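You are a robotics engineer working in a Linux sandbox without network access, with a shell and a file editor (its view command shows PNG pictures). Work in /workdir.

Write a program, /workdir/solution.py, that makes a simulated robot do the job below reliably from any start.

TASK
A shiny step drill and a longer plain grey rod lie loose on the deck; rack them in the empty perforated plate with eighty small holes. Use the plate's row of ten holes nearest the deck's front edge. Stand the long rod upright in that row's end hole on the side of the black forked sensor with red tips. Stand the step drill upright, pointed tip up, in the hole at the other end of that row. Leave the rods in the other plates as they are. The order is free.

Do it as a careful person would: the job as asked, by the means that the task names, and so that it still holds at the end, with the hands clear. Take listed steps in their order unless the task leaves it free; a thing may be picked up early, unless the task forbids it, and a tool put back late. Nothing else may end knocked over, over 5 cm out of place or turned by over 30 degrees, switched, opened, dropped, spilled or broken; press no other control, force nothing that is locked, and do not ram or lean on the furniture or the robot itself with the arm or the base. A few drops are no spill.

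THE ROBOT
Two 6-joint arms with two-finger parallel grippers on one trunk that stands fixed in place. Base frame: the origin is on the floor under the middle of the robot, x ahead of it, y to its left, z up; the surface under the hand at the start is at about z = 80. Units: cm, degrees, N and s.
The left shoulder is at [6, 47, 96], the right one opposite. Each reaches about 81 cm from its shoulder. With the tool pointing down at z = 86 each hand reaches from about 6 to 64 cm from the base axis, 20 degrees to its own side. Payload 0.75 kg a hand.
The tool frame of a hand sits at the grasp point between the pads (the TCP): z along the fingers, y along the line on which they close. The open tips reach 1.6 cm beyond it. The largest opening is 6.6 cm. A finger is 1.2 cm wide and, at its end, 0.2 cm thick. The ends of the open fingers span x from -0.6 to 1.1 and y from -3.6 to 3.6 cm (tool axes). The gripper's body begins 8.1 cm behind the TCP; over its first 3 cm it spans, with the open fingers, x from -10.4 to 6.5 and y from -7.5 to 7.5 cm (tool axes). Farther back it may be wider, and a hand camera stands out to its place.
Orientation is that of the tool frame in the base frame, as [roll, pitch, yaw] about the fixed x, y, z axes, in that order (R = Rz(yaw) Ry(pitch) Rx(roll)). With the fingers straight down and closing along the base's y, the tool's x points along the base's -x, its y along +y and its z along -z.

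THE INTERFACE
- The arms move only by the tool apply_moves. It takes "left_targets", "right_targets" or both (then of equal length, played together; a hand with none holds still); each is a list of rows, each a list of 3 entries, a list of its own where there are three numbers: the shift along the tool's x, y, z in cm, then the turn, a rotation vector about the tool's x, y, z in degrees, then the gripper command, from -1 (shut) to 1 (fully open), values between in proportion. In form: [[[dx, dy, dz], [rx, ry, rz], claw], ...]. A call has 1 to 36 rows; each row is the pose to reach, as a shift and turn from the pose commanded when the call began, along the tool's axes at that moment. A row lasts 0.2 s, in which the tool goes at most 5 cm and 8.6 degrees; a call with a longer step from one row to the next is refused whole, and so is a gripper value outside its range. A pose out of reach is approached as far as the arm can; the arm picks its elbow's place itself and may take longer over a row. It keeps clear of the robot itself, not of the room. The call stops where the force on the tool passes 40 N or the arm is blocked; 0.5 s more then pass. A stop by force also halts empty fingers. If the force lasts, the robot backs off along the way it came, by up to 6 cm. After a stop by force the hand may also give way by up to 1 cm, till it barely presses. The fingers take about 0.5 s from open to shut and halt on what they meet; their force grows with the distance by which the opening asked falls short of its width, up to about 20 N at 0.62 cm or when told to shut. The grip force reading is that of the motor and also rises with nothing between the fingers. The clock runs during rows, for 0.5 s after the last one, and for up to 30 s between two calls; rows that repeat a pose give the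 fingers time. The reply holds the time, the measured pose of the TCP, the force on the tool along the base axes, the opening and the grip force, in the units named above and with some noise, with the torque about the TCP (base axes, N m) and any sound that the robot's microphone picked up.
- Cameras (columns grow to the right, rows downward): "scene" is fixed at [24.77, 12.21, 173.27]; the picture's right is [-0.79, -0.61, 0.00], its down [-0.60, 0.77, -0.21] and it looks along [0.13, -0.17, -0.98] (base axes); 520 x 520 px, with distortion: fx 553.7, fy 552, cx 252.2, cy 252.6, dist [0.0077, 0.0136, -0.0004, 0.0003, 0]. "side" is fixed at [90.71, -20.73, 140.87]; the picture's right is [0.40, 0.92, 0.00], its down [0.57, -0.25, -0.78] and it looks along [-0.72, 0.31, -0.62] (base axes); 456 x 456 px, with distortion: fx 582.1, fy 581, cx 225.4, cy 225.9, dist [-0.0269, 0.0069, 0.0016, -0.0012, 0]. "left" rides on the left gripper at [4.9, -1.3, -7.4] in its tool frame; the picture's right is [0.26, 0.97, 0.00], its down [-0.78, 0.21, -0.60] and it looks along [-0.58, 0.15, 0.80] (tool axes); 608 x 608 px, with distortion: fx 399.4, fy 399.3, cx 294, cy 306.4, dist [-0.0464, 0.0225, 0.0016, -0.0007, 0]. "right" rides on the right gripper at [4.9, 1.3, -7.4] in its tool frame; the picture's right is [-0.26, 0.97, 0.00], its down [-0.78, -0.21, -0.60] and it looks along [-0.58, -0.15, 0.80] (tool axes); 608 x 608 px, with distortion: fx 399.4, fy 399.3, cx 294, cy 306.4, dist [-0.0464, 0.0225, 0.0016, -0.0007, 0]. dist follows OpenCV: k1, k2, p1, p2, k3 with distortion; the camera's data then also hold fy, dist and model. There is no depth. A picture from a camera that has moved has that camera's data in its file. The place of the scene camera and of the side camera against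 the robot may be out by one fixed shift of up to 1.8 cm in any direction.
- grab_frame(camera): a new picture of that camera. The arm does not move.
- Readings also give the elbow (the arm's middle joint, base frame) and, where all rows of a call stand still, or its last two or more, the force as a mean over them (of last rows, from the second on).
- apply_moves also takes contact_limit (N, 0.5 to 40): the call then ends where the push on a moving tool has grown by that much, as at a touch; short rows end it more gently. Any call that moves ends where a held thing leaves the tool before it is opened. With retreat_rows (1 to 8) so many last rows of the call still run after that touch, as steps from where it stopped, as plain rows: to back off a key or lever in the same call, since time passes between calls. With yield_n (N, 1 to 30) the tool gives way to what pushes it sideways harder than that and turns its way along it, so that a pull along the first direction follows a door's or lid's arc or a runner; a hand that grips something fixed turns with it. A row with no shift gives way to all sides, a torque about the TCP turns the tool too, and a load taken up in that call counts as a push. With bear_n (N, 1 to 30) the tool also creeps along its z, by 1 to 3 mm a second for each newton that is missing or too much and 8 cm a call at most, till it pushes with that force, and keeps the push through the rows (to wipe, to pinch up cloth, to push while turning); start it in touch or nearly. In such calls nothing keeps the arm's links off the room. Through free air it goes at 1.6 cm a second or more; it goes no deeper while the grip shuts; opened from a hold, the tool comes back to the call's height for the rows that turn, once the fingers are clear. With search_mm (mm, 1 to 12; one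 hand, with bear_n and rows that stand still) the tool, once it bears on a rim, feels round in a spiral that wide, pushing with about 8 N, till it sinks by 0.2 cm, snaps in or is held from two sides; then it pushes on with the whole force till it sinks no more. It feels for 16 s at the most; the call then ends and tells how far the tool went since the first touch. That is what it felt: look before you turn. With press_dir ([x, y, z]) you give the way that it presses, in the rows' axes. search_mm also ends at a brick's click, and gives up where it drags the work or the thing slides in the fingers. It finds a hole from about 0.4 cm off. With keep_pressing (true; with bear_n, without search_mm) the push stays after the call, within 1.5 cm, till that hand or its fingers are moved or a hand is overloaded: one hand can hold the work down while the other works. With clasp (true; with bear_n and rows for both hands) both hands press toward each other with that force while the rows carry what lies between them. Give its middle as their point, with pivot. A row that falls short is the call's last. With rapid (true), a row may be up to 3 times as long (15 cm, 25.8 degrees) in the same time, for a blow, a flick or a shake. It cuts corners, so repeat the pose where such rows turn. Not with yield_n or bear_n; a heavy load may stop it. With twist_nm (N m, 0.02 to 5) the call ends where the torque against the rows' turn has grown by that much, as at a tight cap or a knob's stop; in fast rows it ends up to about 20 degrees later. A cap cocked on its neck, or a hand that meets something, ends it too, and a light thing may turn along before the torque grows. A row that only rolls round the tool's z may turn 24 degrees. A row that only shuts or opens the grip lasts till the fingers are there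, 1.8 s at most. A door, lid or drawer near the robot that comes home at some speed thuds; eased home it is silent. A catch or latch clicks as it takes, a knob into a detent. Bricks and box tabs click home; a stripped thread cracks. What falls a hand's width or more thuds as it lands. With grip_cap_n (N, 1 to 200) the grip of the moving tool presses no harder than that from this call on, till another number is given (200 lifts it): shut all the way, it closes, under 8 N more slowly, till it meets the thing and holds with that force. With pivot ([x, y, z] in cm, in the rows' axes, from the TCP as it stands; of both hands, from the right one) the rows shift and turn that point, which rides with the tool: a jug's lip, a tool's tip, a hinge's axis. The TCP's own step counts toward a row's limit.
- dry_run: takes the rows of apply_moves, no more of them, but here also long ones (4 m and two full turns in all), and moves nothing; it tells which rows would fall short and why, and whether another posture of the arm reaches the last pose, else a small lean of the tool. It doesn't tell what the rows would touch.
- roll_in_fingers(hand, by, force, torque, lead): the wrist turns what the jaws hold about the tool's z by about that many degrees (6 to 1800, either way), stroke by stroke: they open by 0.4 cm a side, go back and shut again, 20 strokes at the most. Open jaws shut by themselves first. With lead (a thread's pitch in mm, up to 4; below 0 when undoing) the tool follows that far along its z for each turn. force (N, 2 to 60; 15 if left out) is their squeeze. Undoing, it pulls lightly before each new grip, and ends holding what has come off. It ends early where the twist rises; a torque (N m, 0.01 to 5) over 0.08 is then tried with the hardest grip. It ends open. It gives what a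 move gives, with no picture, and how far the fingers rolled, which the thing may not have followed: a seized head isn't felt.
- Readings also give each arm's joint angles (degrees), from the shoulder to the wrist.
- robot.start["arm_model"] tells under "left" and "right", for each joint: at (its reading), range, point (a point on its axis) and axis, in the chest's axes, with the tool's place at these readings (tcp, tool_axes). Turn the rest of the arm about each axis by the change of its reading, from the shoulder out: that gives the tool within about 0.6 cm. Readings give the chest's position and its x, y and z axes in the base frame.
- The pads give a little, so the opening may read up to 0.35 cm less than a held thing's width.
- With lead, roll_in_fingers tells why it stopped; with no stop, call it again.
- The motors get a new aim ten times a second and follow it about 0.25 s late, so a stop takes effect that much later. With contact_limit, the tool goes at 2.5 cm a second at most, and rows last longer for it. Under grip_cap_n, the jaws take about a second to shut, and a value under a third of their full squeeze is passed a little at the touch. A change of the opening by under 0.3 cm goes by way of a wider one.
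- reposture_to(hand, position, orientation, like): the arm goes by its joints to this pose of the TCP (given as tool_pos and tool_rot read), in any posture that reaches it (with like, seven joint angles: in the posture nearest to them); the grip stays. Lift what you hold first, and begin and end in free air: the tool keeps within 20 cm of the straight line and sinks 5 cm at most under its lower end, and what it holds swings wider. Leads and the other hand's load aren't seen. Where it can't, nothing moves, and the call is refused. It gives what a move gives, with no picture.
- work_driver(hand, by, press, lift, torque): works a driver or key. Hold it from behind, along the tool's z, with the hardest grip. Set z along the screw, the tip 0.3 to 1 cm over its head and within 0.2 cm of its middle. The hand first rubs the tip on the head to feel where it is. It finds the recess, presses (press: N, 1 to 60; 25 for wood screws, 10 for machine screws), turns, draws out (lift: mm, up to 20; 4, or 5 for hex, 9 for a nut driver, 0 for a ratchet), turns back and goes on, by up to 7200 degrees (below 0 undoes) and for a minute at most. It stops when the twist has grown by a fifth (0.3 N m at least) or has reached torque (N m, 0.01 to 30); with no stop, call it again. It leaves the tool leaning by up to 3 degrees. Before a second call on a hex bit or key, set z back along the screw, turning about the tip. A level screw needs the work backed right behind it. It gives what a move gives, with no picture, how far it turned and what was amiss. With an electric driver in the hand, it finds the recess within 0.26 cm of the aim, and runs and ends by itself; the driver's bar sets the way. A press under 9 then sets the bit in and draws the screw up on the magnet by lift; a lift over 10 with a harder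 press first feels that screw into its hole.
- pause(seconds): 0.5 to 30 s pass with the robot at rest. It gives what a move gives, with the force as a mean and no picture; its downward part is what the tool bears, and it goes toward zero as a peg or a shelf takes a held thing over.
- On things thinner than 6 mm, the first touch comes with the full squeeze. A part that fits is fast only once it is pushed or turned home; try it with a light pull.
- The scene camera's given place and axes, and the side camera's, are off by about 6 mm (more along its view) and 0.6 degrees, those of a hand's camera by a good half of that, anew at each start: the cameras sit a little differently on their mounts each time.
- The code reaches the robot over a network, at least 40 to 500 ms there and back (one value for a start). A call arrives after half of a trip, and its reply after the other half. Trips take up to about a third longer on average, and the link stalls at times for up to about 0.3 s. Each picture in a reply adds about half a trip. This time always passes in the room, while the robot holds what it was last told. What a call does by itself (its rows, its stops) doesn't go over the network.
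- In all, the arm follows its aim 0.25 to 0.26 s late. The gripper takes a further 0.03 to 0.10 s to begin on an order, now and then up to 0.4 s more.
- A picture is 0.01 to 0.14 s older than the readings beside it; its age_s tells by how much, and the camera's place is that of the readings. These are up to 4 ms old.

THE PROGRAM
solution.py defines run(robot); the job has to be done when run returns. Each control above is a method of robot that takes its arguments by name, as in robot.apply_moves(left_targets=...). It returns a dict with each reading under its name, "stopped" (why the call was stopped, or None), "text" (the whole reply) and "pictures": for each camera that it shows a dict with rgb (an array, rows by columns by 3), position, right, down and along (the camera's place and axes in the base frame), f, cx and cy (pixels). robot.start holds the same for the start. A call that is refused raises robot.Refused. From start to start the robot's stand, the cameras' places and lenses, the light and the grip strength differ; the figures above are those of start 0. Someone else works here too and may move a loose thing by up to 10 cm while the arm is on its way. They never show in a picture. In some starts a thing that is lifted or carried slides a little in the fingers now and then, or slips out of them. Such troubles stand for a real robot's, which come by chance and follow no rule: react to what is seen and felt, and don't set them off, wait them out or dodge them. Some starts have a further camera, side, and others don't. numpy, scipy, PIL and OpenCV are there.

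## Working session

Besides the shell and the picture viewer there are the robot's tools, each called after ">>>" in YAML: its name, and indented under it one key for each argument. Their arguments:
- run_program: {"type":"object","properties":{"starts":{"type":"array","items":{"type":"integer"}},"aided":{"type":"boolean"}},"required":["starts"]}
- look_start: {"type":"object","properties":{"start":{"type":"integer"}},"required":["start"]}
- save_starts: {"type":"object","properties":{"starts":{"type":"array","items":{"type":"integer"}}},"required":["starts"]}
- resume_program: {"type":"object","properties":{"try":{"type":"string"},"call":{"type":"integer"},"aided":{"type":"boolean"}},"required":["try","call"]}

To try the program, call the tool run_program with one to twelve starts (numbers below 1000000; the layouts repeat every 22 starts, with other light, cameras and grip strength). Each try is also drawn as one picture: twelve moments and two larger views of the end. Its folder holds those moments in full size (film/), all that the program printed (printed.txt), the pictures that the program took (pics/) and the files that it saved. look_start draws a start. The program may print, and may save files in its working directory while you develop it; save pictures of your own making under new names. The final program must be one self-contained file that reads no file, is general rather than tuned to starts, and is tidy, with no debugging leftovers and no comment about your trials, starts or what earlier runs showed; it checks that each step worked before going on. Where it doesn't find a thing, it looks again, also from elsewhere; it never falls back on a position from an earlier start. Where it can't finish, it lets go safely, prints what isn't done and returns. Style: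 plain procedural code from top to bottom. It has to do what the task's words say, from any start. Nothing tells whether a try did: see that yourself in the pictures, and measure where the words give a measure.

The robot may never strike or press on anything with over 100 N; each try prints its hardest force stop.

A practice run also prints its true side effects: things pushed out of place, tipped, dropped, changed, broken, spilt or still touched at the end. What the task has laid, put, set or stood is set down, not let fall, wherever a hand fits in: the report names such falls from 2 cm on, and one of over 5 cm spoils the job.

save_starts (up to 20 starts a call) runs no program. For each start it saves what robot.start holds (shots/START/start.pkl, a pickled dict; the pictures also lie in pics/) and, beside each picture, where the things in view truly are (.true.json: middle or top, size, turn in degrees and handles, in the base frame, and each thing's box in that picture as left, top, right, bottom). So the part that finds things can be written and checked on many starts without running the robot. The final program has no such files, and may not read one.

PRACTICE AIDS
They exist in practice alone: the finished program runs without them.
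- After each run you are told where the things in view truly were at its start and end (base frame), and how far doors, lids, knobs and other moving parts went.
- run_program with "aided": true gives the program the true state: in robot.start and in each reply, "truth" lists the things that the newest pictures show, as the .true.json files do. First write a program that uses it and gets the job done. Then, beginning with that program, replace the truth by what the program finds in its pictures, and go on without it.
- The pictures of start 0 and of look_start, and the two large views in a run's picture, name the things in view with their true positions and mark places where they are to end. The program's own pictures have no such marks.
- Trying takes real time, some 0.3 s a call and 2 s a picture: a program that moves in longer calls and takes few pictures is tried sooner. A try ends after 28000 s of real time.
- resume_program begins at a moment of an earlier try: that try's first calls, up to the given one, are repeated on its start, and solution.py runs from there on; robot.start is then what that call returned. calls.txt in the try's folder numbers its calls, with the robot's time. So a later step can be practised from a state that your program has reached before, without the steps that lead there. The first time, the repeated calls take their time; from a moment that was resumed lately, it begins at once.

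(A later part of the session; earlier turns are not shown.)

```bash
cd /workdir; cat src/e_plate.py src/f_rod.py src/g_plan.py
```

```text
# ---------------------------------------------------------------- the plate

GRID = np.array([(i, j) for i in range(8) for j in range(10)])


def hole_at(plate, cells):
    """Top of the holes (row from the front, column from the right)."""
    return plate["corner"] + (np.asarray(cells, float) * PITCH) @ plate["axes"][:2]


def end_hole(plate, side):
    return hole_at(plate, (0, 9 if side == "left" else 0))


def dark_ovals(cam):
    """Rows of column, row, short and long diameter of the dark oval spots."""
    grey = cv2.GaussianBlur(cam["grey"], (0, 0), 0.6)
    found = []
    for level in (0.42, 0.56, 0.72):
        for size in (61, 15):
            ground = cv2.morphologyEx(grey, cv2.MORPH_CLOSE, np.ones((size, size), np.uint8))
            for outline in cv2.findContours((grey < level * ground).astype(np.uint8),
                                            cv2.RETR_LIST, cv2.CHAIN_APPROX_NONE)[0]:
                area = -cv2.contourArea(outline, True)
                if not 10 <= len(outline) <= 260 or area < 8 or not in_view(cam, outline, 0).all():
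                    continue
                (u, v), (w, h), _ = cv2.fitEllipse(outline)
                if 0.9 < area / (np.pi * w * h / 4 + 1e-9) < 1.06 and cv2.arcLength(outline, True) < 2.0 * (w + h) + 2:
                    same = [f for f in found if abs(f[0] - u) < 0.4 * w and abs(f[1] - v) < 0.4 * w]
                    if all(h > 1.25 * f[3] for f in same):
                        found = [f for f in found if f not in same] + [(u, v, w + 1, h + 1)]
    return np.array(found).reshape(-1, 4)


def lattices(cam, ovals):
    """Groups of ovals that lie on a square grid of the plate's pitch: (cells, pixels) of each."""
    if len(ovals) < 10:
        return []
    flat = on_level(cam, ovals[:, :2], PLATE_Z)
    size = ovals[:, 3] / cam["K"][0, 0] * ((flat - cam["at"]) @ cam["axes"][2])
    keep = (size > 0.7) & (size < 2.3)
    ovals, flat = ovals[keep], flat[keep, :2]
    groups, used = [], np.zeros(len(flat), bool)
    tree = cKDTree(flat)
    for seed in np.argsort(-ovals[:, 2]):
        d = flat - flat[seed]
        n = np.linalg.norm(d, axis=1) / PITCH[0]
        near = [k for k in np.argsort(n)[1:9] if 0.6 < n[k] < 1.5]
        if used[seed] or len(near) < 3:
            continue
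        ahead, aside = (d[max(near, key=lambda k: abs(d[k, c]) / n[k])] for c in (0, 1))
        if abs(unit(ahead)[0]) < 0.85 or abs(unit(aside)[1]) < 0.85:
            continue
        cells, queue = {(0, 0): seed}, [((0, 0), ahead * np.sign(ahead[0]), aside * np.sign(aside[1]))]
        while queue:
            (i, j), ahead, aside = queue.pop(0)
            for di, dj in ((1, 0), (-1, 0), (0, 1), (0, -1)):
                miss, k = tree.query(flat[cells[i, j]] + di * ahead + dj * aside)
                if (i + di, j + dj) not in cells and miss < 0.2 * PITCH[0] and k not in cells.values():
                    cells[i + di, j + dj] = k
                    step = flat[k] - flat[cells[i, j]]
                    queue.append(((i + di, j + dj), (ahead + step * di) / 2 if di else ahead,
                                  (aside + step * dj) / 2 if dj else aside))
        members = list(cells.values())
        if len(cells) >= 10 and np.ptp(list(cells), axis=0).min() >= 2:
            used[members] = True
            groups.append((np.array(list(cells)), ovals[members, :2]))
    return groups


def spot_pixels(cam, holes):
    """Where the dark middles of holes show; the chamfer and perspective pull them toward the camera."""
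    d = holes - cam["at"]
    level = np.linalg.norm(d[:, :2], axis=1) + 1e-6
    hidden = 0.08 * level / np.maximum(-d[:, 2], 1.0)
    pull = (hidden + np.minimum(hidden, 0.08)) / 2 + 0.36 * level / (d * d).sum(1)
    return project(cam, holes - (pull / level)[:, None] * d * [1, 1, 0])


def fit_camera(cam, holes, pixels):
    def misses(change):
        return np.r_[(spot_pixels(shifted(cam, change), holes) - pixels).ravel(), change * 0.02]
    rough = least_squares(misses, np.zeros(6), loss="soft_l1", f_scale=1.0)
    return shifted(cam, least_squares(misses, rough.x, loss="cauchy", f_scale=0.4).x)


def hole_likeness(cam, plate, cells):
    """For each cell how much darker its middle is than the ring round it (0 to 1); NaN where it can't be seen."""
    corners = np.array([(i, j) for i in (-0.5, 0, 0.5) for j in (-0.5, 0, 0.5) if i or j])
    middle = spot_pixels(cam, hole_at(plate, cells))
    around = project(cam, hole_at(plate, cells[:, None] + corners))
    rim = np.sort(sample(cam["grey"], around), axis=1)[:, 1]
    likeness = np.clip(1 - (sample(cam["grey"], middle) + 12) / (rim + 12), 0, 0.5) * 2
    seen = in_view(cam, around).all(1) & (sample(cam["covered"], around).sum(1) < 1.5)
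    return np.where(seen, likeness, np.nan)


def placements(cam, plate, cells, pixels):
    """The camera's true pose for each way the 8 by 10 holes can cover a lattice, with its evidence."""
    cells = cells - np.round(cells.mean(0) - [3.5, 4.5]).astype(int)
    slide = (hole_at(plate, cells) - on_level(cam, pixels, PLATE_Z)).mean(0)
    fitted = fit_camera(dict(cam, at=cam["at"] + slide), hole_at(plate, cells), pixels)
    wide = np.array([(i, j) for i in range(-4, 12) for j in range(-5, 15)])
    evidence = np.nan_to_num(hole_likeness(fitted, plate, wide) - 0.4).reshape(16, 20)
    return [(evidence[i:i + 8, j:j + 10].sum(),
             dict(fitted, at=fitted["at"] - hole_at(plate, (i - 4, j - 5)) + plate["corner"]))
            for i in range(9) for j in range(11)]


def located(cam, plate, doubt):
    """The camera with its pose measured against the plate, or None; doubt is that of its given place."""
    ovals = dark_ovals(cam)
    options = [(score - (np.linalg.norm(option["at"] - cam["at"]) / doubt) ** 2 / 2, option)
               for cells, pixels in sorted(lattices(cam, ovals), key=lambda g: -len(g[0]))[:3]
               for score, option in placements(cam, plate, cells, pixels)]
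    if not options:
        return None
    score, best = max(options, key=lambda option: option[0])
    rival = max(s for s, option in options if np.linalg.norm(option["at"] - best["at"]) > 1.2)
    if score < 4 or score - rival < 1.0:
        return None
    holes = hole_at(plate, GRID)
    for reach in (3.0, 1.5):
        miss, k = cKDTree(ovals[:, :2]).query(spot_pixels(best, holes))
        matched = miss < reach
        if matched.sum() < 10:
            return None
        best = fit_camera(best, holes[matched], ovals[k[matched], :2])
    best = dict(best, matched=int(matched.sum()), margin=score - rival)  #DBG
    return best


def plate_as_seen(cam, true_cam, plate):
    """The plate's pose in the base frame if the camera's given pose is believed."""
    flat = on_level(cam, project(true_cam, hole_at(plate, GRID[:30])), PLATE_Z)
    yaw = bearing(flat[9::10].mean(0) - flat[0::10].mean(0)) - 90
    seen = {"corner": np.zeros(3), "axes": turn([0, 0, yaw]).T}
    return dict(seen, corner=(flat - hole_at(seen, GRID[:30])).mean(0))


def empty_plate(cam):
    """The plate that shows eighty open holes in this picture, or None."""
    model = {"corner": np.array([0, 0, PLATE_Z]), "axes": np.eye(3)}
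    for cells, pixels in lattices(cam, dark_ovals(cam)):
        if len(cells) >= 40:
            true_cam = max(placements(cam, model, cells, pixels), key=lambda option: option[0])[1]
            is_open = (np.nan_to_num(hole_likeness(true_cam, model, GRID)) > 0.3).reshape(8, 10)
            if is_open.sum() >= 70 and is_open.sum(0).min() >= 4 and is_open.sum(1).min() >= 5:
                return plate_as_seen(cam, true_cam, model)
    return None


# ---------------------------------------------------------------- a rod seen by the hand cameras

def side_frame(cam, foot, axis):
    """Unit vectors across the rod as the camera sees it and from the rod toward the camera."""
    toward = cam["at"] - foot
    toward = unit(toward - (toward @ axis) * axis)
    return np.cross(axis, toward), toward


def edge_strength(cam, points, outward, step):
    """How much the picture changes across each point, from 0 to 1; most where it is brighter outside."""
    rise = sample(cam["grey"], project(cam, points + step * outward)) - sample(cam["grey"], project(cam, points - step * outward))
    rise = np.where(rise > 0, rise, -0.6 * rise)
    return rise / (rise + 12) * in_view(cam, project(cam, points))


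def pixel_size(cam, point):
    return float((point - cam["at"]) @ cam["axes"][2] / cam["K"][0, 0])


def find_flanks(cam, foot, axis, span, reach, widths=(1.0,)):
    """The rod's two outline edges in one picture: rays to the edge points, their sides and weights."""
    across = side_frame(cam, foot, axis)[0]
    s = np.arange(span[0], span[1], 0.1)
    centres = foot + s[:, None] * axis
    pixel = pixel_size(cam, centres.mean(0))
    step = pixel / 2
    n = int((max(reach) + RADIUS * max(widths)) / step) + 8
    u = np.arange(-n, n + 1) * step
    points = centres[:, None] + u[None, :, None] * across
    strength = {side: edge_strength(cam, points, side * across, 0.9 * pixel) for side in (-1, 1)}
    low, high = (np.linspace(-r, r, 2 * int(min(r / step, 20)) + 1) for r in reach)
    low, high, width = (g.ravel() for g in np.meshgrid(low, high, widths))
    line = low[:, None] + (high - low)[:, None] * np.linspace(0, 1, len(s))
    columns = {side: np.round((line + side * RADIUS * width[:, None]) / step).astype(int) + n for side in (-1, 1)}
    rows = np.arange(len(s))
    score = sum(np.sqrt(strength[side][rows, columns[side]].mean(1)) for side in (-1, 1))
    best = np.argmax(score - 0.04 * ((low / reach[0]) ** 2 + (high / reach[1]) ** 2))
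    found, sides, weights = [], [], []
    for side in (-1, 1):
        window = columns[side][best][:, None] + np.arange(-3, 4)
        values = strength[side][rows[:, None], window]
        peak = np.clip(values.argmax(1), 1, 5)
        a, b, c = (values[rows, peak + k] for k in (-1, 0, 1))
        offset = u[window[rows, peak]] + step * np.clip((c - a) / (2 * np.maximum(2 * b - a - c, 1e-3)), -1, 1)
        found.append(unit(centres + offset[:, None] * across - cam["at"]))
        sides.append(np.full(len(s), side))
        weights.append(np.clip((b - 0.25) / 0.45, 0, 1) * (b >= np.maximum(a, c)))
    weights = np.concatenate(weights)
    return {"cam": cam, "rays": np.concatenate(found), "sides": np.concatenate(sides), "weights": weights,
            "pixel": pixel, "clear": float(weights.mean())}


SLIDES = np.linspace(-2.0, 2.0, 201)


def flat_end(cam, end, inward, ground):
    """For each slide inward: how clearly the rim of a flat end shows there, less any edge on the shaft behind it."""
    across, toward = side_frame(cam, end, inward)
    angles = np.radians(np.arange(-54, 55, 6))[:, None]
    facing = np.sign((cam["at"] - end) @ inward)
    middles = end + (SLIDES[0] + 0.02 * np.arange(len(SLIDES) + 80))[:, None] * inward
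    rims = middles[:, None] + (RADIUS - 0.02) * (np.sin(angles) * across + facing * np.cos(angles) * toward)
    strength = edge_strength(cam, rims, -inward, 1.1 * pixel_size(cam, end)).mean(1) * (middles[:, 2] > ground)
    behind = np.lib.stride_tricks.sliding_window_view(strength[20:], 61).max(1)
    return strength[:len(SLIDES)] - 0.7 * behind


def pointed_end(cam, tip, outward):
    """For each slide outward: how much busier the picture is on the flutes behind the tip than beyond it."""
    across = side_frame(cam, tip, outward)[0]
    middles = tip + (SLIDES[0] + 0.02 * np.arange(-25, len(SLIDES) + 25))[:, None] * outward
    points = middles[:, None] + np.linspace(-0.4, 0.4, 17)[:, None] * across
    step = 1.1 * pixel_size(cam, tip)
    busy = np.maximum(edge_strength(cam, points, across, step), edge_strength(cam, points, outward, step)).mean(1)
    means = np.convolve(busy, np.ones(25) / 25, "valid")
    return 2.5 * (means[:len(SLIDES)] - means[25:25 + len(SLIDES)])


def find_ends(kind, views, foot, axis, ground):
    """The foot slid along the axis to where the views show the piece's two ends, and how clearly they do."""
    top = foot + LENGTH[kind] * axis
    cues = [flat_end(view, foot, axis, ground + 0.4) for view in views if foot[2] > ground + 0.9]
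    if kind == "rod":
        cues += [flat_end(view, top, -axis, ground)[::-1] for view in views]
    else:
        cues.append(pointed_end(views[0], top, axis))
    S["cues"] = cues  #DBG
    eased = [np.maximum.reduce([np.roll(cue, k) - 0.01 * abs(k) for k in range(-10, 11)]) for cue in cues]
    score = np.sum(eased, axis=0)
    best = np.argmax(score - 0.12 * np.abs(SLIDES))
    S["dbg"] = "end %.2f %.2f" % (SLIDES[best], score[best])  #DBG
    return foot + SLIDES[best] * axis, score[best]


def fit_axis(flanks, foot, axis, span, doubt):
    """The axis that both outline edges touch in every picture; doubt (cm) ties it to the given one."""
    a = unit(np.cross(axis, flanks[0]["cam"]["at"] - foot))
    plane = np.array([a, np.cross(axis, a)])

    def line(x):
        low = foot + x[:2] @ plane
        return low, unit(foot + span[1] * axis + x[2:4] @ plane - low)

    def misses(x):
        low, along = line(x)
        out = [x[:4] / doubt, x[4:] / 0.25]
        for f, blur in zip(flanks, x[4:]):
            beside = unit(np.cross(f["rays"], along)) @ (f["cam"]["at"] - low)
            out.append(0.7 * f["weights"] * ((beside - f["sides"] * RADIUS) / f["pixel"] - f["sides"] * blur))
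        return np.concatenate(out)
    rough = least_squares(misses, np.zeros(4 + len(flanks)))
    return line(least_squares(misses, rough.x, loss="soft_l1", f_scale=0.4).x)


def measure_rod(kind, views, foot, axis, grip, ground):
    """A held piece, from the holder's view and perhaps the watcher's, starting from a guess of it."""
    for reaches, widths in ((((0.6, 0.4), (1.1, 0.6)), np.linspace(0.88, 1.12, 9)),
                            (((0.1, 0.1), (0.15, 0.15)), (0.97, 1.0, 1.03))):
        first = 0.2 + max(ground - foot[2], 0)
        span = (first, max(first + 1.2, min((grip - foot) @ axis - 1.0, 4.2)))
        flanks = [find_flanks(view, foot, axis, span, reach, widths if view is views[0] else (1.0,))
                  for view, reach in zip(views, reaches)]
        foot, axis = fit_axis(flanks, foot, axis, span, 0.4)
        end, ends_clear = find_ends(kind, views, foot, axis, ground)
        foot = end if ends_clear > 0.5 else foot
    return {"foot": foot, "axis": axis, "free": (grip - foot) @ axis, "ends seen": ends_clear > 0.5,
            "clear": min(f["clear"] for f in flanks)}


# ---------------------------------------------------------------- room for the hands

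def hull_points():
    boxes = [(-1.2, 1.6, 4.4, -4, -1.5), (-2.7, 2.7, 5.5, -7.5, -4), (-2.2, 2.2, 7.5, -10, -7.5),
             (2.7, 6.5, 2.8, -10, -7.3), (-10.4, 0, 2.8, -15, -9.9), (-3.5, 3.5, 3.5, -22, -10)]
    return np.array([(x, y, z) for x0, x1, half, z0, z1 in boxes
                     for x in np.linspace(x0, x1, 4) for y in np.linspace(-half, half, 7) for z in np.linspace(z0, z1, 4)])


HULL = hull_points()
TIPS = np.array([(0.3, y, z) for y in (-3.6, 0, 3.6) for z in (0, 1.6)])


def headroom(plate, p, R):
    """Least height of the gripper's body over the robot's stand, the deck, the machine and its guard."""
    points = p + HULL @ R.T
    ahead, aside, _ = plate["axes"] @ (points - plate["corner"]).T
    ground = np.select([(ahead > -9.5) & (aside < -4.0), ahead > -5, ahead > -7.5, ahead > -13, points[:, 0] < 18],
                       [GUARD_Z, PLATE_Z, 86.0, DECK_Z + 1.2, 83.0], DECK_Z)
    return float((points[:, 2] - ground).min())


def apart(first, second):
    """Least distance between two grippers at these poses."""
    a, b = (p + np.r_[HULL, TIPS] @ R.T for p, R in (first, second))
    return float(cKDTree(a).query(b)[0].min())


def easy(hand, p, R, elbow, wrist):
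    """Whether the arm reaches a pose without being stretched out or having its wrist straight."""
    q = inverse(hand, p, R)
    return q is not None and q[2] > elbow and q[4] > wrist


def picking(point, toward, lean):
    """The pose that grips a lying rod at point, the fingers leaning along it, camera on top."""
    R = leaning(bearing(toward) + 180, -lean)
    return point - R @ GRIP_POINT, R


def can_pick(hand, plate, point, toward, lean):
    p, R = picking(point, toward, lean)
    return headroom(plate, p, R) > 1.0 and all(easy(hand, p + height * UP, R, 26, 14) for height in (0, 11))


def racking(hole, azimuth, height, tip=0):
    """The pose that holds a rod upright, or tipped forward, with its grip so high above the hole."""
    R = leaning(azimuth, 90 - PICK_LEAN - tip)
    return hole + height * UP - R @ GRIP_POINT, R


def watching(hand, target, azimuth, lean, distance):
    """The pose whose camera sees the target just beyond the finger tips."""
    R = leaning(azimuth, lean)
    return target - distance * R @ unit([0, 0, 3] - LENS[hand]) - R @ LENS[hand], R


def stations(hand, plate, hole):
    """The holding hand's azimuth at the hole and a pose for the other hand to watch from the side."""
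    other = OTHER[hand]
    for azimuth in bearing(plate["axes"][0]) + np.array(APPROACHES[hand]):
        poses = [racking(hole, azimuth, height, TIP) for height in (2.5, 5.5, 8)]
        if not all(easy(hand, p, R, 30, 20) for p, R in poses):
            continue
        poses += [(poses[2][0] - back * heading(azimuth), poses[2][1]) for back in (6, 12)]
        for angle in (65, 58, 72, 50, 43):
            for lean, distance in ((40, 24), (42, 26), (45, 29), (48, 32)):
                watch = watching(other, hole + 1.5 * UP, azimuth + SIDE[hand] * angle, lean, distance)
                if (easy(other, *watch, 30, 20) and headroom(plate, *watch) > 2.5
                        and min(apart(watch, held) for held in poses) > 4.0):
                    return azimuth, watch
    return None, None
```

```bash
cd /workdir; cat src/h_find.py src/i_pick.py src/j_rack.py src/k_job.py
```

```text
# ---------------------------------------------------------------- looking for things

def park(hand):
    """Back and to the side, fingers down."""
    p = np.array([28, 32 * SIDE[hand], 108.0])
    if np.linalg.norm(pose(hand)[0] - p) > 3:
        travel(hand, p, leaning(-20 * SIDE[hand], 0), 3.5)


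def views_of_machine():
    """Pictures that may show the plate: the first ones, then new ones from elsewhere."""
    first = S["robot"].start["pictures"]
    fixed = [name for name in ("scene", "side") if name in first]
    for name in fixed + list(OTHER):
        yield camera_of(first[name])
    for hand in OTHER:
        park(hand)
    for name in fixed:
        yield look(name)
    for hand, x, y in (("left", 38, 0), ("right", 42, -10), ("left", 38, 15), ("right", 36, -22), ("left", 36, 28)):
        travel(hand, np.array([x, y, 108.0]), leaning(0, 22))
        yield look(hand)
        park(hand)


def red_tips_side(cams, plate):
    """The side of the plate on which the sensor's red tips show, or None."""
    votes = {"left": 0, "right": 0}
    for cam in cams:
        rgb = cam["rgb"].astype(float)
        red = (rgb[..., 0] > 1.45 * rgb[..., 1:].max(-1) + 12).astype(np.uint8)
        _, _, stats, middles = cv2.connectedComponentsWithStats(red)
        for middle in middles[1:][stats[1:, cv2.CC_STAT_AREA] >= 12]:
            ahead, aside, _ = plate["axes"] @ (on_level(cam, middle, PLATE_Z - HOLE_DEPTH)[0] - hole_at(plate, (3.5, 4.5)))
            if abs(ahead) < 13 and 11 < abs(aside) < 27:
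                votes["left" if aside > 0 else "right"] += 1
    side = max(votes, key=votes.get)
    return side if votes[side] >= votes[OTHER[side]] + 2 else None


def find_plate():
    """The empty plate and the side of it that the sensor is on; None for what isn't found."""
    cams, plate, side = [], None, None
    for cam in views_of_machine():
        cams.append(cam)
        plate = plate or empty_plate(cam)
        side = plate and red_tips_side(cams, plate)
        if side:
            break
    return plate, side


def lying(kind, hand):
    """The drill or the rod as this hand's camera shows it on the deck, placed by its known length."""
    set_claw(hand, 6.6)
    cam = look(hand)
    bars = [bar for bar in bars_on_deck(cam)
            if abs(bar["length"] / LENGTH[kind] - 1) < 0.15 and (kind == "rod" or bar["flutes"] > 1.6)]
    if not bars:
        return None
    bar = max(bars, key=lambda bar: bar["contrast"])
    return dict(bar, middle=cam["at"] + (bar["middle"] - cam["at"]) * LENGTH[kind] / bar["length"])


def search_deck(kind, hand, plate):
    """Looks over the deck from several places, first with this hand, then with the other."""
    middle = hole_at(plate, (0, 4.5))[1]
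    for seeker in (hand, OTHER[hand]):
        park(OTHER[seeker])
        for x, aside in ((27, 9), (33, 20), (22, 0), (25, 30)):
            travel(seeker, np.array([x, middle + SIDE[seeker] * aside, 107]), leaning(0, 0), 3.5)
            bar = lying(kind, seeker)
            if bar:
                return bar
    return None


# ---------------------------------------------------------------- picking up and laying down

def holding(hand):
    return S[hand]["claw"] == -1 and 0.5 < gap(hand) < 1.4


def touch_deck(hand, z):
    """Down till the fingers touch, at about z; the push that ends it lies above the joints' friction."""
    for limit in (11, 15):
        nudge(hand, (z - 2.4 - pose(hand)[0][2]) * UP, speed=0.25, contact_limit=limit)
        note("touch %.2f" % (pose(hand)[0][2] - z), hand)  #DBG
        if pose(hand)[0][2] < z + 0.9:
            break


def pick_up(kind, hand, plate, middle, toward, lean, offset):
    """Grips the piece so far toward one end from its middle and lifts it; tells whether it is held."""
    set_claw(hand, 6.6)
    height = 11
    for _ in range(8):
        p, R = picking(middle + offset * toward, toward, lean)
        travel(hand, p + height * UP, R)
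        bar = lying(kind, hand)
        note("pick look %d %s" % (height, bar and (bar["middle"], round(bearing(bar["to_foot"])), "L%.1f f%.1f" % (bar["length"], bar["flutes"]))))  #DBG
        if bar is None and height < 20:
            height = 20
            continue
        if bar is None or (kind == "drill" and offset and bar["to_foot"] @ toward < 0):
            return False
        along = bar["to_foot"] * np.sign(bar["to_foot"] @ toward)
        moved = np.linalg.norm(bar["middle"] - middle) + 8 * np.linalg.norm(along - toward)
        middle, toward = bar["middle"], along
        if height == 6 and moved < 2:
            break
        if moved > 4 and not can_pick(hand, plate, middle + offset * toward, toward, lean):
            return False
        height = 11 if moved > 6 else 6
    else:
        return False
    p, R = picking(middle + offset * toward, toward, lean)
    set_claw(hand, 3.6)
    travel(hand, p + 2.0 * UP, R, 1.2)
    touch_deck(hand, p[2])
    set_claw(hand, 0)
    note("shut", hand)  #DBG
    if not holding(hand):
        set_claw(hand, 3.6)
    nudge(hand, 11 * UP, speed=1.2)
    note("lifted", hand)  #DBG
    return holding(hand)


def resting_place(plate, hand):
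    """A place on the deck in front of this hand's hole."""
    return (end_hole(plate, hand) - 24.5 * plate["axes"][0]) * [1, 1, 0] + (DECK_Z + RADIUS) * UP


def lay_down(hand, point, toward, lean):
    """Lays what the hand holds on the deck and lifts the open fingers."""
    p, R = picking(point, toward, lean)
    for height, speed in ((12, 2.5), (4, 1.2)):
        if holding(hand):
            travel(hand, p + height * UP, R, speed)
    if holding(hand):
        touch_deck(hand, p[2])
    set_claw(hand, 3.0)
    nudge(hand, 12 * UP)
    set_claw(hand, 6.6)


def lay_better(kind, hand, plate, bar):
    """Moves a piece that lies awkwardly to where this hand can take it; tells whether that could be tried."""
    place = resting_place(plate, hand)
    for mover, lean, sign, angle in product((hand, OTHER[hand]), (18, 30), (1, -1), (10, -10, 30, -30)):
        ahead = heading(SIDE[hand] * angle)
        if (can_pick(hand, plate, place, ahead, PICK_LEAN)
                and can_pick(mover, plate, bar["middle"], sign * bar["to_foot"], lean)
                and can_pick(mover, plate, place, (sign if kind == "drill" else 1) * ahead, lean)):
            note("lay better %s %s %s %s" % (mover, lean, sign, angle))  #DBG
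            park(OTHER[mover])
            if pick_up(kind, mover, plate, bar["middle"], sign * bar["to_foot"], lean, 0):
                lay_down(mover, place, (sign if kind == "drill" else 1) * ahead, lean)
            return True
    return False


def measure_hold(kind, hand):
    """How the piece sits in the fingers, or None if it sits badly for racking."""
    cam, (p, R) = look(hand), pose(hand)
    grip, axis = p + R @ GRIP_POINT, R @ leaning(0, 90 - PICK_LEAN).T @ UP
    rod = measure_rod(kind, [cam], grip - FOOT_TO_GRIP[kind] * axis, axis, grip, DECK_Z)
    note("hold %s %s free %.2f clear %.2f %s" % (R.T @ (rod["foot"] - p), R.T @ rod["axis"], rod["free"], rod["clear"], S["dbg"]))  #DBG
    if rod["clear"] > 0.35 and rod["ends seen"] and 3.9 < rod["free"] < 6.1:
        return dict(in_camera(cam, rod), kind=kind)
    return None


def in_camera(cam, rod):
    """A held piece in the axes of the holder's camera, where it stays while the hand moves."""
    return {"foot": cam["axes"] @ (rod["foot"] - cam["at"]), "axis": cam["axes"] @ rod["axis"], "free": rod["free"]}


# ---------------------------------------------------------------- racking

def true_view(hand, plate, hold=None):
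    """The hand's picture with the camera's true pose, told by the plate in it or in the last one that showed it."""
    cam, arm = look(hand), S[hand]
    if hold:
        ends = project(cam, cam["at"] + (hold["foot"] + np.outer([0.5, 8], hold["axis"])) @ cam["axes"])
        cv2.line(cam["covered"], *map(tuple, ends.astype(int).tolist()), 1, 54)
    known = arm["error"] is not None
    guess = shifted(cam, arm["error"]) if known else cam
    true = located(guess, plate, 0.5 if known else 2.0)
    if true:
        arm["error"] = np.r_[turn_of(true["axes"].T @ cam["axes"]), true["at"] - cam["at"]]
    return dict(true or guess, given=cam)


def true_point(hand, view, offset):
    """Where a point of the tool truly is, by the true pose of its camera."""
    p, R = pose(hand)
    return view["at"] + (p + R @ offset - view["given"]["at"]) @ view["given"]["axes"].T @ view["axes"]


def sight(hand, plate, hold):
    """The held piece over the plate, as both hands' cameras show it, or else as it was last measured."""
    own, side = true_view(hand, plate, hold), true_view(OTHER[hand], plate)
    foot, axis = own["at"] + hold["foot"] @ own["axes"], hold["axis"] @ own["axes"]
    rod = measure_rod(hold["kind"], [own, side], foot, axis, true_point(hand, own, GRIP_POINT), PLATE_Z)
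    note_rod(hand, rod, own, side)  #DBG
    sure = rod["clear"] > 0.3 and rod["ends seen"] and all(S[name]["error"] is not None for name in OTHER)
    if sure:
        foot, axis = rod["foot"], rod["axis"]
        hold.update(in_camera(own, rod))
    return {"foot": foot, "axis": axis, "grip": foot + hold["free"] * axis, "sure": sure,
            "tcp": true_point(hand, own, np.zeros(3))}


def come_down_to(hand, shift, rotvec):
    """A small move that ends on the way down, so that each joint trails its command alike each time."""
    J = forward(hand, joints(hand))[2]
    rising = np.linalg.solve(J, [0, 0, 1.0, 0, 0, 0])
    sense = np.r_[1, np.sign(J[2, 1]), np.sign(rising[2:])]
    goal, detour = np.r_[shift, rotvec], J @ (0.7 * rising + SLACK * sense)
    n = int(np.clip(max(np.linalg.norm(rotvec) / 3, np.linalg.norm(shift)), 3, 20))
    way = [(goal + detour) * k / n for k in range(1, n + 1)]
    way += [goal + detour * part for part in (1, 0.85, 0.7, 0.55, 0.4, 0.28, 0.17, 0.08, 0)]
    play(hand, [(step[:3], step[3:]) for step in way])


def line_up(hand, plate, hole, azimuth, hold):
    """Brings the foot just over the hole, tipped so that its low edge goes in first; the piece, or None."""
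    aim, tipped = hole - 0.06 * heading(azimuth), turn(TIP * heading(azimuth + 90)) @ UP
    unsure = 0
    for step in range(10):
        rod = sight(hand, plate, hold)
        unsure += not rod["sure"]
        if not holding(hand) or unsure > 3:
            return None
        if not rod["sure"]:
            nudge(hand, 0.4 * UP - (2.0 if S[hand]["error"] is None else 0.6) * heading(azimuth + 30 * (-1) ** step))
            continue
        miss, twist = aim - rod["foot"], np.degrees(np.cross(rod["axis"], tipped))
        off = np.linalg.norm(miss[:2])
        if off < 0.06 + 0.005 * step and np.linalg.norm(twist) < 2.2 and -1.3 < miss[2] < 0:
            return rod
        if joints(hand)[2] < 28:
            twist[2] -= 4 * SIDE[hand]
        height = 0.8 if off < 0.6 and np.linalg.norm(twist) < 4 else 1.8
        come_down_to(hand, miss + height * UP + (turn(twist) - np.eye(3)) @ (rod["tcp"] - rod["foot"]), twist)
    return None


def enter(hand, plate, hole, hold, rod):
    """Lowers the foot onto the hole and bears on it lightly; the piece if its foot has gone in, else None."""
    nudge(hand, (PLATE_Z - 0.35 - rod["foot"][2]) * UP, speed=0.3)
    for pushes_left in (2, 1, 0):
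        rod = sight(hand, plate, hold)
        depth, miss = PLATE_Z - rod["foot"][2], (hole - rod["foot"]) * [1, 1, 0]
        if not holding(hand) or np.linalg.norm(miss) > 0.17 + 0.15 * max(depth, 0):
            return None
        if depth > 0.35:
            return rod
        if pushes_left:
            nudge(hand, 0.6 * miss - 0.4 * UP, speed=0.12)
    return None


def sink(hand, plate, hole, hold, rod):
    """Rights the piece by bringing the grip over the hole on the way down; tells whether it is well in."""
    depth, stalls = PLATE_Z - rod["foot"][2], 0
    for _ in range(12):
        miss = (hole - rod["grip"]) * [1, 1, 0]
        aside = np.clip(0.7 * miss, -0.25, 0.25) * (np.linalg.norm(miss) > 0.08)
        nudge(hand, aside - np.clip(HOLE_DEPTH + 0.1 - depth, 0.3, 0.55) * UP, speed=0.15)
        rod = sight(hand, plate, hold)
        reached = PLATE_Z - rod["foot"][2]
        stalls, depth = stalls + 1 if reached < depth + 0.12 else 0, reached
        note("sink %s depth %.2f" % (rod["grip"] - hole, depth), hand)  #DBG
        if depth > HOLE_DEPTH - 0.15 or stalls > (1 if depth > HOLE_DEPTH - 0.5 else 2) or not holding(hand):
            break
    return depth > 1.5


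def stands(hand, plate, hole):
    """Whether both hands' cameras show an upright piece in the hole."""
    views = [true_view(name, plate) for name in (hand, OTHER[hand])]
    clear = [find_flanks(view, hole, UP, (0.3, 2.0), (0.1, 0.15))["clear"] for view in views]
    note("stands %s" % np.round(clear, 2))  #DBG
    return min(clear) > 0.3 and np.mean(clear) > 0.5


def stand_in_hole(hand, plate, azimuth, watch, hold):
    """Carries the held piece to its hole, stands it there and lets go; tells whether it stands."""
    hole = end_hole(plate, hand)
    S[hand]["error"] = S[OTHER[hand]]["error"] = None
    S["hole"], S["az"] = hole, azimuth  #DBG
    p, R = racking(hole, azimuth, hold["free"] + 3.2)
    travel(hand, p - 15 * heading(azimuth) + 2 * UP, R)
    note("staged", hand)  #DBG
    if not holding(hand):
        return False
    set_claw(OTHER[hand], 6.6)
    travel(OTHER[hand], *watch)
    travel(hand, p - 4 * heading(azimuth), R, 1.5)
    note("hover", hand)  #DBG
    done = False
    for _ in range(4):
        rod = holding(hand) and line_up(hand, plate, hole, azimuth, hold)
        rod = rod and enter(hand, plate, hole, hold, rod)
        if rod and sink(hand, plate, hole, hold, rod) and holding(hand):
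            set_claw(hand, 3.0)
        if not holding(hand):
            set_claw(hand, 4.0)
            nudge(hand, 4.5 * UP - 6 * heading(azimuth), speed=0.8)
            done = stands(hand, plate, hole)
            break
        rise = p[2] - pose(hand)[0][2]
        nudge(hand, np.clip(rise, 1.0, 6.0) * UP, speed=0.5)
    here, R = pose(hand)
    travel(hand, (here - 9 * heading(azimuth)) * [1, 1, 0] + (p[2] + 4) * UP, R)
    park(OTHER[hand])
    return done


# ---------------------------------------------------------------- the job

def rack(kind, hand, plate):
    """Racks one piece in the end hole on this hand's side; returns what went wrong, or None."""
    azimuth, watch = stations(hand, plate, end_hole(plate, hand))
    if watch is None:
        return "its hole is out of reach"
    offset = LENGTH[kind] / 2 - FOOT_TO_GRIP[kind]
    for _ in range(9):
        bar = search_deck(kind, hand, plate)
        note("%s az %.0f bar %s" % (kind, azimuth, bar and (bar["middle"], round(bearing(bar["to_foot"])))))  #DBG
        if bar is None:
            return "it is seen neither on the deck nor in its hole"
        ends = [bar["to_foot"]] if kind == "drill" else sorted([bar["to_foot"], -bar["to_foot"]], key=lambda v: -v[0])
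        ends = [v for v in ends if can_pick(hand, plate, bar["middle"] + offset * v, v, PICK_LEAN)]
        if not ends:
            if not lay_better(kind, hand, plate, bar):
                return "it lies where no hand can take it"
            continue
        park(OTHER[hand])
        if pick_up(kind, hand, plate, bar["middle"], ends[0], PICK_LEAN, offset):
            hold = measure_hold(kind, hand)
            if hold and stand_in_hole(hand, plate, azimuth, watch, hold):
                return None
            put_back(hand, plate)
    return "it would not go into its hole"


def put_back(hand, plate):
    if holding(hand):
        note("put back")  #DBG
        lay_down(hand, resting_place(plate, hand), heading(10 * SIDE[hand]), PICK_LEAN)


def run(robot):
    robot = Spy(robot)  #DBG
    S.update(robot=robot, now=robot.start)
    read_arm_models(robot.start)
    plate, side = find_plate()
    note("plate %s %s" % (plate and (plate["corner"], round(bearing(plate["axes"][0]), 1)), side))  #DBG
    if side is None:
        print("Nothing is racked: the", "sensor" if plate else "empty plate", "was not found.")
        return
    for kind, hand in (("drill", OTHER[side]), ("rod", side)):
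        trouble = rack(kind, hand, plate)
        print(f"The {kind} is not racked: {trouble}." if trouble else f"The {kind} stands in its hole.")
    for hand in OTHER:
        park(hand)
    dump()  #DBG
```

```bash
cd /workdir; cat dev/dbg.py dev/brief.py dev/calls.py; ls runs | tail -20
```

```text
import pickle, time
np.set_printoptions(precision=2,suppress=True,linewidth=170)
LOG=[]
class Spy:
    def __init__(s,r): s.r=r; s.start=r.start; s.Refused=r.Refused
    def __getattr__(s,n):
        f=getattr(s.r,n)
        def g(**k):
            r=f(**k)
            LOG.append((n,k,{a:b for a,b in r.items() if a not in ('pictures','text')})); return r
        return g
NOTES=[]
def note(text,hand=None):
    r=S['now']
    if hand: text+=' | %s F%s gap %s q%s'%(r[hand+'_tool_pos'],np.round(r[hand+'_wrist_force']).astype(int),r[hand+'_finger_gap'],np.round(joints(hand)).astype(int))
    NOTES.append('%3d %5.1f %s'%(len(LOG),r['clock'],' '.join(text.replace('array','').split()))); open('notes.txt','a').write(NOTES[-1]+'\n')
def note_rod(hand,rod,own,side):
    fw=heading(S['az']); A=np.array([fw,np.cross(UP,fw),UP])
    note('  foot %s lean %s free %.2f clear %.2f %s n%s/%s m%.0f/%.0f elbow %.0f'%(A@(rod['foot']-S['hole']),np.round(np.degrees(A@rod['axis'])[:2],1),rod['free'],rod['clear'],S.pop('dbg',''),own.get('matched'),side.get('matched'),own.get('margin',-1),side.get('margin',-1),joints(hand)[2]))
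def dump(): pickle.dump(LOG,open('log.pkl','wb'))
import sys,re,glob
for d in sorted(glob.glob('/workdir/runs/%s_start*'%sys.argv[1]),key=lambda d:int(d.split('start')[1])):
    try: L=open(d+'/notes.txt').read().splitlines()
    except: print(d,'no notes'); continue
    o=[]; n=0; un=0; last=None
    for l in L:
        w=l.split()
        if w[2]=='foot':
            n+=1; m=re.search(r'free (\S+) clear (\S+) end \S+ (\S+) n(\w+)/(\w+)',l); f=float(m[1])
            if float(m[2])<=0.3 or float(m[3])<=0.5: un+=1
            elif last is not None and abs(f-last)>0.3: o.append('SLIDE%+.1f@%s'%(f-last,w[0]))
            if float(m[2])>0.3 and float(m[3])>0.5: last=f
            continue
        if w[2]=='sink': dep=w[w.index('depth')+1]; continue
        if w[2]=='hold': last=float(w[w.index('free')+1]); o.append('hold%.1f'%last); dep=None; n=un=0
        elif w[2]=='stands': o.append('n%d/u%d d%s %s'%(n,un,dep,''.join(w[3:]).replace('0.','.')))
        elif w[2] in('drill','rod'): o.append('| %s az%s%s'%(w[2],w[4],' NONE' if 'None' in l else ''))
        elif w[2]=='touch': o.append('t'+w[3])
        elif w[2] in('STOP','put','lay'): o.append(' '.join(w[2:5])+'@'+w[0])
        elif w[2] in('lifted','staged','hover','shut'):
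            g=float(w[w.index('gap')+1])
            if not 0.5<g<1.4: o.append('EMPTY-%s@%s'%(w[2],w[0]))
        elif w[2]=='pick' and 'None' in l: o.append('nolook')
    print(d.split('start')[1],' '.join(o),'T'+L[-1].split()[1])
import sys,pickle,numpy as np
np.set_printoptions(precision=2,suppress=True,linewidth=200)
from scipy.spatial.transform import Rotation as Rot
log=pickle.load(open('/workdir/runs/%s/log.pkl'%sys.argv[1],'rb')); a,b=int(sys.argv[2]),int(sys.argv[3]); prev=None
for i,(n,k,r) in enumerate(log,1):
    if n=='grab_frame': continue
    if a<=i<=b:
        h='left' if 'left_targets' in k else 'right'; T=k[h+'_targets']; R=Rot.from_euler('xyz',prev[h+'_tool_rot'],degrees=True).as_matrix()
        print(i,h[0],len(T),'cmd',R@T[-1][0],'moved',np.array(r[h+'_tool_pos'])-prev[h+'_tool_pos'],'z %.2f'%r[h+'_tool_pos'][2],'F',np.round(r[h+'_wrist_force']),'gap',r[h+'_finger_gap'],r[h+'_grip_force'],'t %.1f'%r['clock'],(r['stopped'] or '')[:70],r.get('sound',''))
    prev=r
print(list(r.keys())) if len(sys.argv)>4 else 0
004_start0
005_start3
006_start0
007_start0
008_start0
009_start0
010_start0
011_start0
012_start0
012_start1
012_start2
013_start0
013_start1
013_start3
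013_start4
013_start5
013_start6
014_start1
015_start1
016_start1
```

>>> run_program:
  starts: [7,8,9,10,11,12]

```text
start 7: the program ran to its end; ended at 227 s after 164 calls; force stops 0; side effects: none; picture: runs/017_start7/film.png
truly, at the start (base frame, cm): long carbide rod middle [30.6, 0.0, 80.5], turned -90.0 degrees; plate D row 1 hole 1 top [56.2, -1.8, 86.5], turned -89.0 degrees; step drill middle [32.4, -18.0, 80.5], turned -90.0 degrees; plate D row 1 hole 10 top [56.4, -17.2, 86.5], turned -89.0 degrees; jaws drawer middle [40.2, 13.5, 68.7], slid to 0.0 (shut 0.0, open 42.0); eighty-hole perforated plate middle [62.4, -9.4, 87.6], turned -89.0 degrees
truly, at the end (base frame, cm): long carbide rod middle [56.1, -1.7, 92.4], turned 78.0 degrees; plate D row 1 hole 1 top [56.2, -1.8, 86.5], turned -89.0 degrees; step drill middle [56.4, -17.2, 90.6], turned 12.0 degrees; plate D row 1 hole 10 top [56.4, -17.2, 86.5], turned -89.0 degrees; blue count clear button middle [48.6, -58.5, 85.0], slid to -0.0 (shut 0.0, open 0.4)
truly, parts that move: jaws drawer slides from 0 (shut) to 420 (open) mm: 0 at the start, 0 to 0 on the way, 0 at the end; black stop button slides from 0 (shut) to 4 (open) mm: -0 at the start, -0 to -0 on the way, -0 at the end; blue count clear button slides from 0 (shut) to 4 (open) mm: -0 at the start, -0 to -0 on the way, -0 at the end; collets drawer slides from 0 (shut) to 420 (open) mm: 0 at the start, 0 to 0 on the way, 0 at the end; narrow cupboard door turns from 0 (shut) to 100 (open) degrees: 0 at the start, 0 to 0 on the way, 0 at the end
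The drill stands in its hole.
The rod stands in its hole.

start 8: the program ran to its end; ended at 553 s after 272 calls; force stops 0; side effects: none; picture: runs/017_start8/film.png
truly, at the start (base frame, cm): long carbide rod middle [30.6, 5.0, 80.5], turned -90.0 degrees; plate D row 1 hole 1 top [56.2, 3.3, 86.5], turned -89.0 degrees; step drill middle [32.4, -13.0, 80.5], turned -90.0 degrees; plate D row 1 hole 10 top [56.4, -12.2, 86.5], turned -89.0 degrees; eighty-hole perforated plate middle [62.4, -4.4, 87.6], turned -89.0 degrees; jaws drawer middle [40.2, 18.5, 68.7], slid to 0.0 (shut 0.0, open 42.0); green start button middle [48.6, -43.5, 85.0], slid to -0.0 (shut 0.0, open 0.4)
truly, at the end (base frame, cm): long carbide rod middle [32.7, 1.6, 80.5], turned 97.0 degrees; plate D row 1 hole 1 top [56.2, 3.3, 86.5], turned -89.0 degrees; step drill middle [56.4, -12.2, 90.6], turned 65.0 degrees; plate D row 1 hole 10 top [56.4, -12.2, 86.5], turned -89.0 degrees; black stop button middle [48.6, -48.5, 85.0], slid to -0.0 (shut 0.0, open 0.4); blue count clear button middle [48.6, -53.5, 85.0], slid to -0.0 (shut 0.0, open 0.4); cell light switch middle [48.2, -60.6, 85.2], turned to 90.0 degrees (shut 0.0, open 90.0); jaws drawer middle [40.2, 18.5, 68.7], slid to 0.0 (shut 0.0, open 42.0)
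truly, parts that move: jaws drawer slides from 0 (shut) to 420 (open) mm: 0 at the start, 0 to 0 on the way, 0 at the end; green start button slides from 0 (shut) to 4 (open) mm: -0 at the start, -0 to -0 on the way, -0 at the end; collets drawer slides from 0 (shut) to 420 (open) mm: 0 at the start, 0 to 0 on the way, 0 at the end; narrow cupboard door turns from 0 (shut) to 100 (open) degrees: 0 at the start, 0 to 0 on the way, 0 at the end; console emergency stop slides from 0 (shut) to 8 (open) mm: 0 at the start, 0 to 0 on the way, 0 at the end; cell light switch turns from 0 (shut) to 90 (open) degrees: 90 at the start, 90 to 90 on the way, 90 at the end; black stop button slides from 0 (shut) to 4 (open) mm: -0 at the start, -0 to -0 on the way, -0 at the end; blue count clear button slides from 0 (shut) to 4 (open) mm: -0 at the start, -0 to -0 on the way, -0 at the end
The drill stands in its hole.
The rod is not racked: it would not go into its hole.

start 9: the program ran to its end; ended at 159 s after 125 calls; force stops 0; side effects: none; picture: runs/017_start9/film.png
truly, at the start (base frame, cm): long carbide rod middle [30.6, 10.0, 80.5], turned -90.0 degrees; plate D row 1 hole 1 top [56.2, 8.3, 86.5], turned -89.0 degrees; step drill middle [32.4, -8.0, 80.5], turned -90.0 degrees; plate D row 1 hole 10 top [56.4, -7.2, 86.5], turned -89.0 degrees; green start button middle [48.6, -38.5, 85.0], slid to -0.0 (shut 0.0, open 0.4); eighty-hole perforated plate middle [62.4, 0.6, 87.6], turned -89.0 degrees; black stop button middle [48.6, -43.5, 85.0], slid to -0.0 (shut 0.0, open 0.4); jaws drawer middle [40.2, 23.5, 68.7], slid to 0.0 (shut 0.0, open 42.0); blue count clear button middle [48.6, -48.5, 85.0], slid to -0.0 (shut 0.0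, open 0.4)
truly, at the end (base frame, cm): long carbide rod middle [56.2, 8.3, 92.4], turned 79.0 degrees; plate D row 1 hole 1 top [56.2, 8.3, 86.5], turned -89.0 degrees; step drill middle [56.4, -7.2, 90.6], turned 171.0 degrees; plate D row 1 hole 10 top [56.4, -7.2, 86.5], turned -89.0 degrees; green start button middle [48.6, -38.5, 85.0], slid to -0.0 (shut 0.0, open 0.4); black stop button middle [48.6, -43.5, 85.0], slid to -0.0 (shut 0.0, open 0.4); cell light switch middle [48.2, -55.6, 85.2], turned to 90.0 degrees (shut 0.0, open 90.0); jaws drawer middle [40.2, 23.5, 68.7], slid to 0.0 (shut 0.0, open 42.0); main switch middle [48.2, -63.1, 85.2], turned to 90.0 degrees (shut 0.0, open 90.0)
truly, parts that move: green start button slides from 0 (shut) to 4 (open) mm: -0 at the start, -0 to -0 on the way, -0 at the end; black stop button slides from 0 (shut) to 4 (open) mm: -0 at the start, -0 to -0 on the way, -0 at the end; jaws drawer slides from 0 (shut) to 420 (open) mm: 0 at the start, 0 to 0 on the way, 0 at the end; blue count clear button slides from 0 (shut) to 4 (open) mm: -0 at the start, -0 to -0 on the way, -0 at the end; collets drawer slides from 0 (shut) to 420 (open) mm: 0 at the start, 0 to 0 on the way, 0 at the end; console emergency stop slides from 0 (shut) to 8 (open) mm: 0 at the start, 0 to 0 on the way, 0 at the end; cell light switch turns from 0 (shut) to 90 (open) degrees: 90 at the start, 90 to 90 on the way, 90 at the end; main switch turns from 0 (shut) to 90 (open) degrees: 90 at the start, 90 to 90 on the way, 90 at the end
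The drill stands in its hole.
The rod stands in its hole.

start 10: the program ran to its end; ended at 235 s after 139 calls; force stops 0; side effects: none; picture: runs/017_start10/film.png
truly, at the start (base frame, cm): long carbide rod middle [30.6, 0.0, 80.5], turned -90.0 degrees; plate D row 1 hole 1 top [56.2, -1.8, 86.5], turned -89.0 degrees; step drill middle [32.4, -18.0, 80.5], turned -90.0 degrees; plate D row 1 hole 10 top [56.4, -17.2, 86.5], turned -89.0 degrees; jaws drawer middle [40.2, 13.5, 68.7], slid to 0.0 (shut 0.0, open 42.0); eighty-hole perforated plate middle [62.4, -9.4, 87.6], turned -89.0 degrees
truly, at the end (base frame, cm): long carbide rod middle [56.1, -1.8, 92.4], turned -96.0 degrees; plate D row 1 hole 1 top [56.2, -1.8, 86.5], turned -89.0 degrees; step drill middle [56.4, -17.2, 90.6], turned -144.0 degrees; plate D row 1 hole 10 top [56.4, -17.2, 86.5], turned -89.0 degrees; black stop button middle [48.6, -53.5, 85.0], slid to -0.0 (shut 0.0, open 0.4); blue count clear button middle [48.6, -58.5, 85.0], slid to -0.0 (shut 0.0, open 0.4)
truly, parts that move: jaws drawer slides from 0 (shut) to 420 (open) mm: 0 at the start, 0 to 0 on the way, 0 at the end; green start button slides from 0 (shut) to 4 (open) mm: -0 at the start, -0 to -0 on the way, -0 at the end; collets drawer slides from 0 (shut) to 420 (open) mm: 0 at the start, 0 to 0 on the way, 0 at the end; narrow cupboard door turns from 0 (shut) to 100 (open) degrees: 0 at the start, 0 to 0 on the way, 0 at the end; console emergency stop slides from 0 (shut) to 8 (open) mm: 0 at the start, 0 to 0 on the way, 0 at the end; black stop button slides from 0 (shut) to 4 (open) mm: -0 at the start, -0 to -0 on the way, -0 at the end; blue count clear button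 slides from 0 (shut) to 4 (open) mm: -0 at the start, -0 to -0 on the way, -0 at the end
The drill stands in its hole.
The rod stands in its hole.

start 11: the program ran to its end; ended at 196 s after 143 calls; force stops 0; side effects: none; picture: runs/017_start11/film.png
truly, at the start (base frame, cm): long carbide rod middle [30.6, 5.0, 80.5], turned -90.0 degrees; plate D row 1 hole 1 top [56.2, 3.3, 86.5], turned -89.0 degrees; step drill middle [32.4, -13.0, 80.5], turned -90.0 degrees; plate D row 1 hole 10 top [56.4, -12.2, 86.5], turned -89.0 degrees; green start button middle [48.6, -43.5, 85.0], slid to -0.0 (shut 0.0, open 0.4); eighty-hole perforated plate middle [62.4, -4.4, 87.6], turned -89.0 degrees; black stop button middle [48.6, -48.5, 85.0], slid to -0.0 (shut 0.0, open 0.4)
truly, at the end (base frame, cm): long carbide rod middle [56.2, 3.3, 92.4], turned 81.0 degrees; plate D row 1 hole 1 top [56.2, 3.3, 86.5], turned -89.0 degrees; step drill middle [56.4, -12.2, 90.6], turned 72.0 degrees; plate D row 1 hole 10 top [56.4, -12.2, 86.5], turned -89.0 degrees; green start button middle [48.6, -43.5, 85.0], slid to -0.0 (shut 0.0, open 0.4); black stop button middle [48.6, -48.5, 85.0], slid to -0.0 (shut 0.0, open 0.4); blue count clear button middle [48.6, -53.5, 85.0], slid to -0.0 (shut 0.0, open 0.4); console emergency stop middle [46.9, -65.0, 93.5], slid to 0.0 (shut 0.0, open 0.8); cell light switch middle [48.2, -60.6, 85.2], turned to 90.0 degrees (shut 0.0, open 90.0)
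truly, parts that move: green start button slides from 0 (shut) to 4 (open) mm: -0 at the start, -0 to -0 on the way, -0 at the end; black stop button slides from 0 (shut) to 4 (open) mm: -0 at the start, -0 to -0 on the way, -0 at the end; blue count clear button slides from 0 (shut) to 4 (open) mm: -0 at the start, -0 to -0 on the way, -0 at the end; console emergency stop slides from 0 (shut) to 8 (open) mm: 0 at the start, 0 to 0 on the way, 0 at the end; cell light switch turns from 0 (shut) to 90 (open) degrees: 90 at the start, 90 to 90 on the way, 90 at the end; jaws drawer slides from 0 (shut) to 420 (open) mm: 0 at the start, 0 to 0 on the way, 0 at the end
The drill stands in its hole.
The rod stands in its hole.

start 12: the program ran to its end; ended at 191 s after 120 calls; force stops 0; side effects: none; picture: runs/017_start12/film.png
truly, at the start (base frame, cm): long carbide rod middle [30.6, 10.0, 80.5], turned -90.0 degrees; plate D row 1 hole 1 top [56.2, 8.2, 86.5], turned -89.0 degrees; step drill middle [32.4, -8.0, 80.5], turned -90.0 degrees; plate D row 1 hole 10 top [56.4, -7.2, 86.5], turned -89.0 degrees; eighty-hole perforated plate middle [62.4, 0.6, 87.6], turned -89.0 degrees; jaws drawer middle [40.2, 23.5, 68.7], slid to 0.0 (shut 0.0, open 42.0); green start button middle [48.6, -38.5, 85.0], slid to -0.0 (shut 0.0, open 0.4)
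truly, at the end (base frame, cm): long carbide rod middle [56.1, 8.3, 92.4], turned 79.0 degrees; plate D row 1 hole 1 top [56.2, 8.2, 86.5], turned -89.0 degrees; step drill middle [56.4, -7.2, 90.6], turned 75.0 degrees; plate D row 1 hole 10 top [56.4, -7.2, 86.5], turned -89.0 degrees; green start button middle [48.6, -38.5, 85.0], slid to -0.0 (shut 0.0, open 0.4); cell light switch middle [48.1, -55.6, 85.2], turned to 90.0 degrees (shut 0.0, open 90.0); jaws drawer middle [40.2, 23.5, 68.7], slid to 0.0 (shut 0.0, open 42.0)
truly, parts that move: jaws drawer slides from 0 (shut) to 420 (open) mm: 0 at the start, 0 to 0 on the way, 0 at the end; green start button slides from 0 (shut) to 4 (open) mm: -0 at the start, -0 to -0 on the way, -0 at the end; console emergency stop slides from 0 (shut) to 8 (open) mm: 0 at the start, 0 to 0 on the way, 0 at the end; cell light switch turns from 0 (shut) to 90 (open) degrees: 90 at the start, 90 to 90 on the way, 90 at the end; main switch turns from 0 (shut) to 90 (open) degrees: 90 at the start, 90 to 90 on the way, 90 at the end; collets drawer slides from 0 (shut) to 420 (open) mm: 0 at the start, 0 to 0 on the way, 0 at the end
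The drill stands in its hole.
The rod stands in its hole.
```

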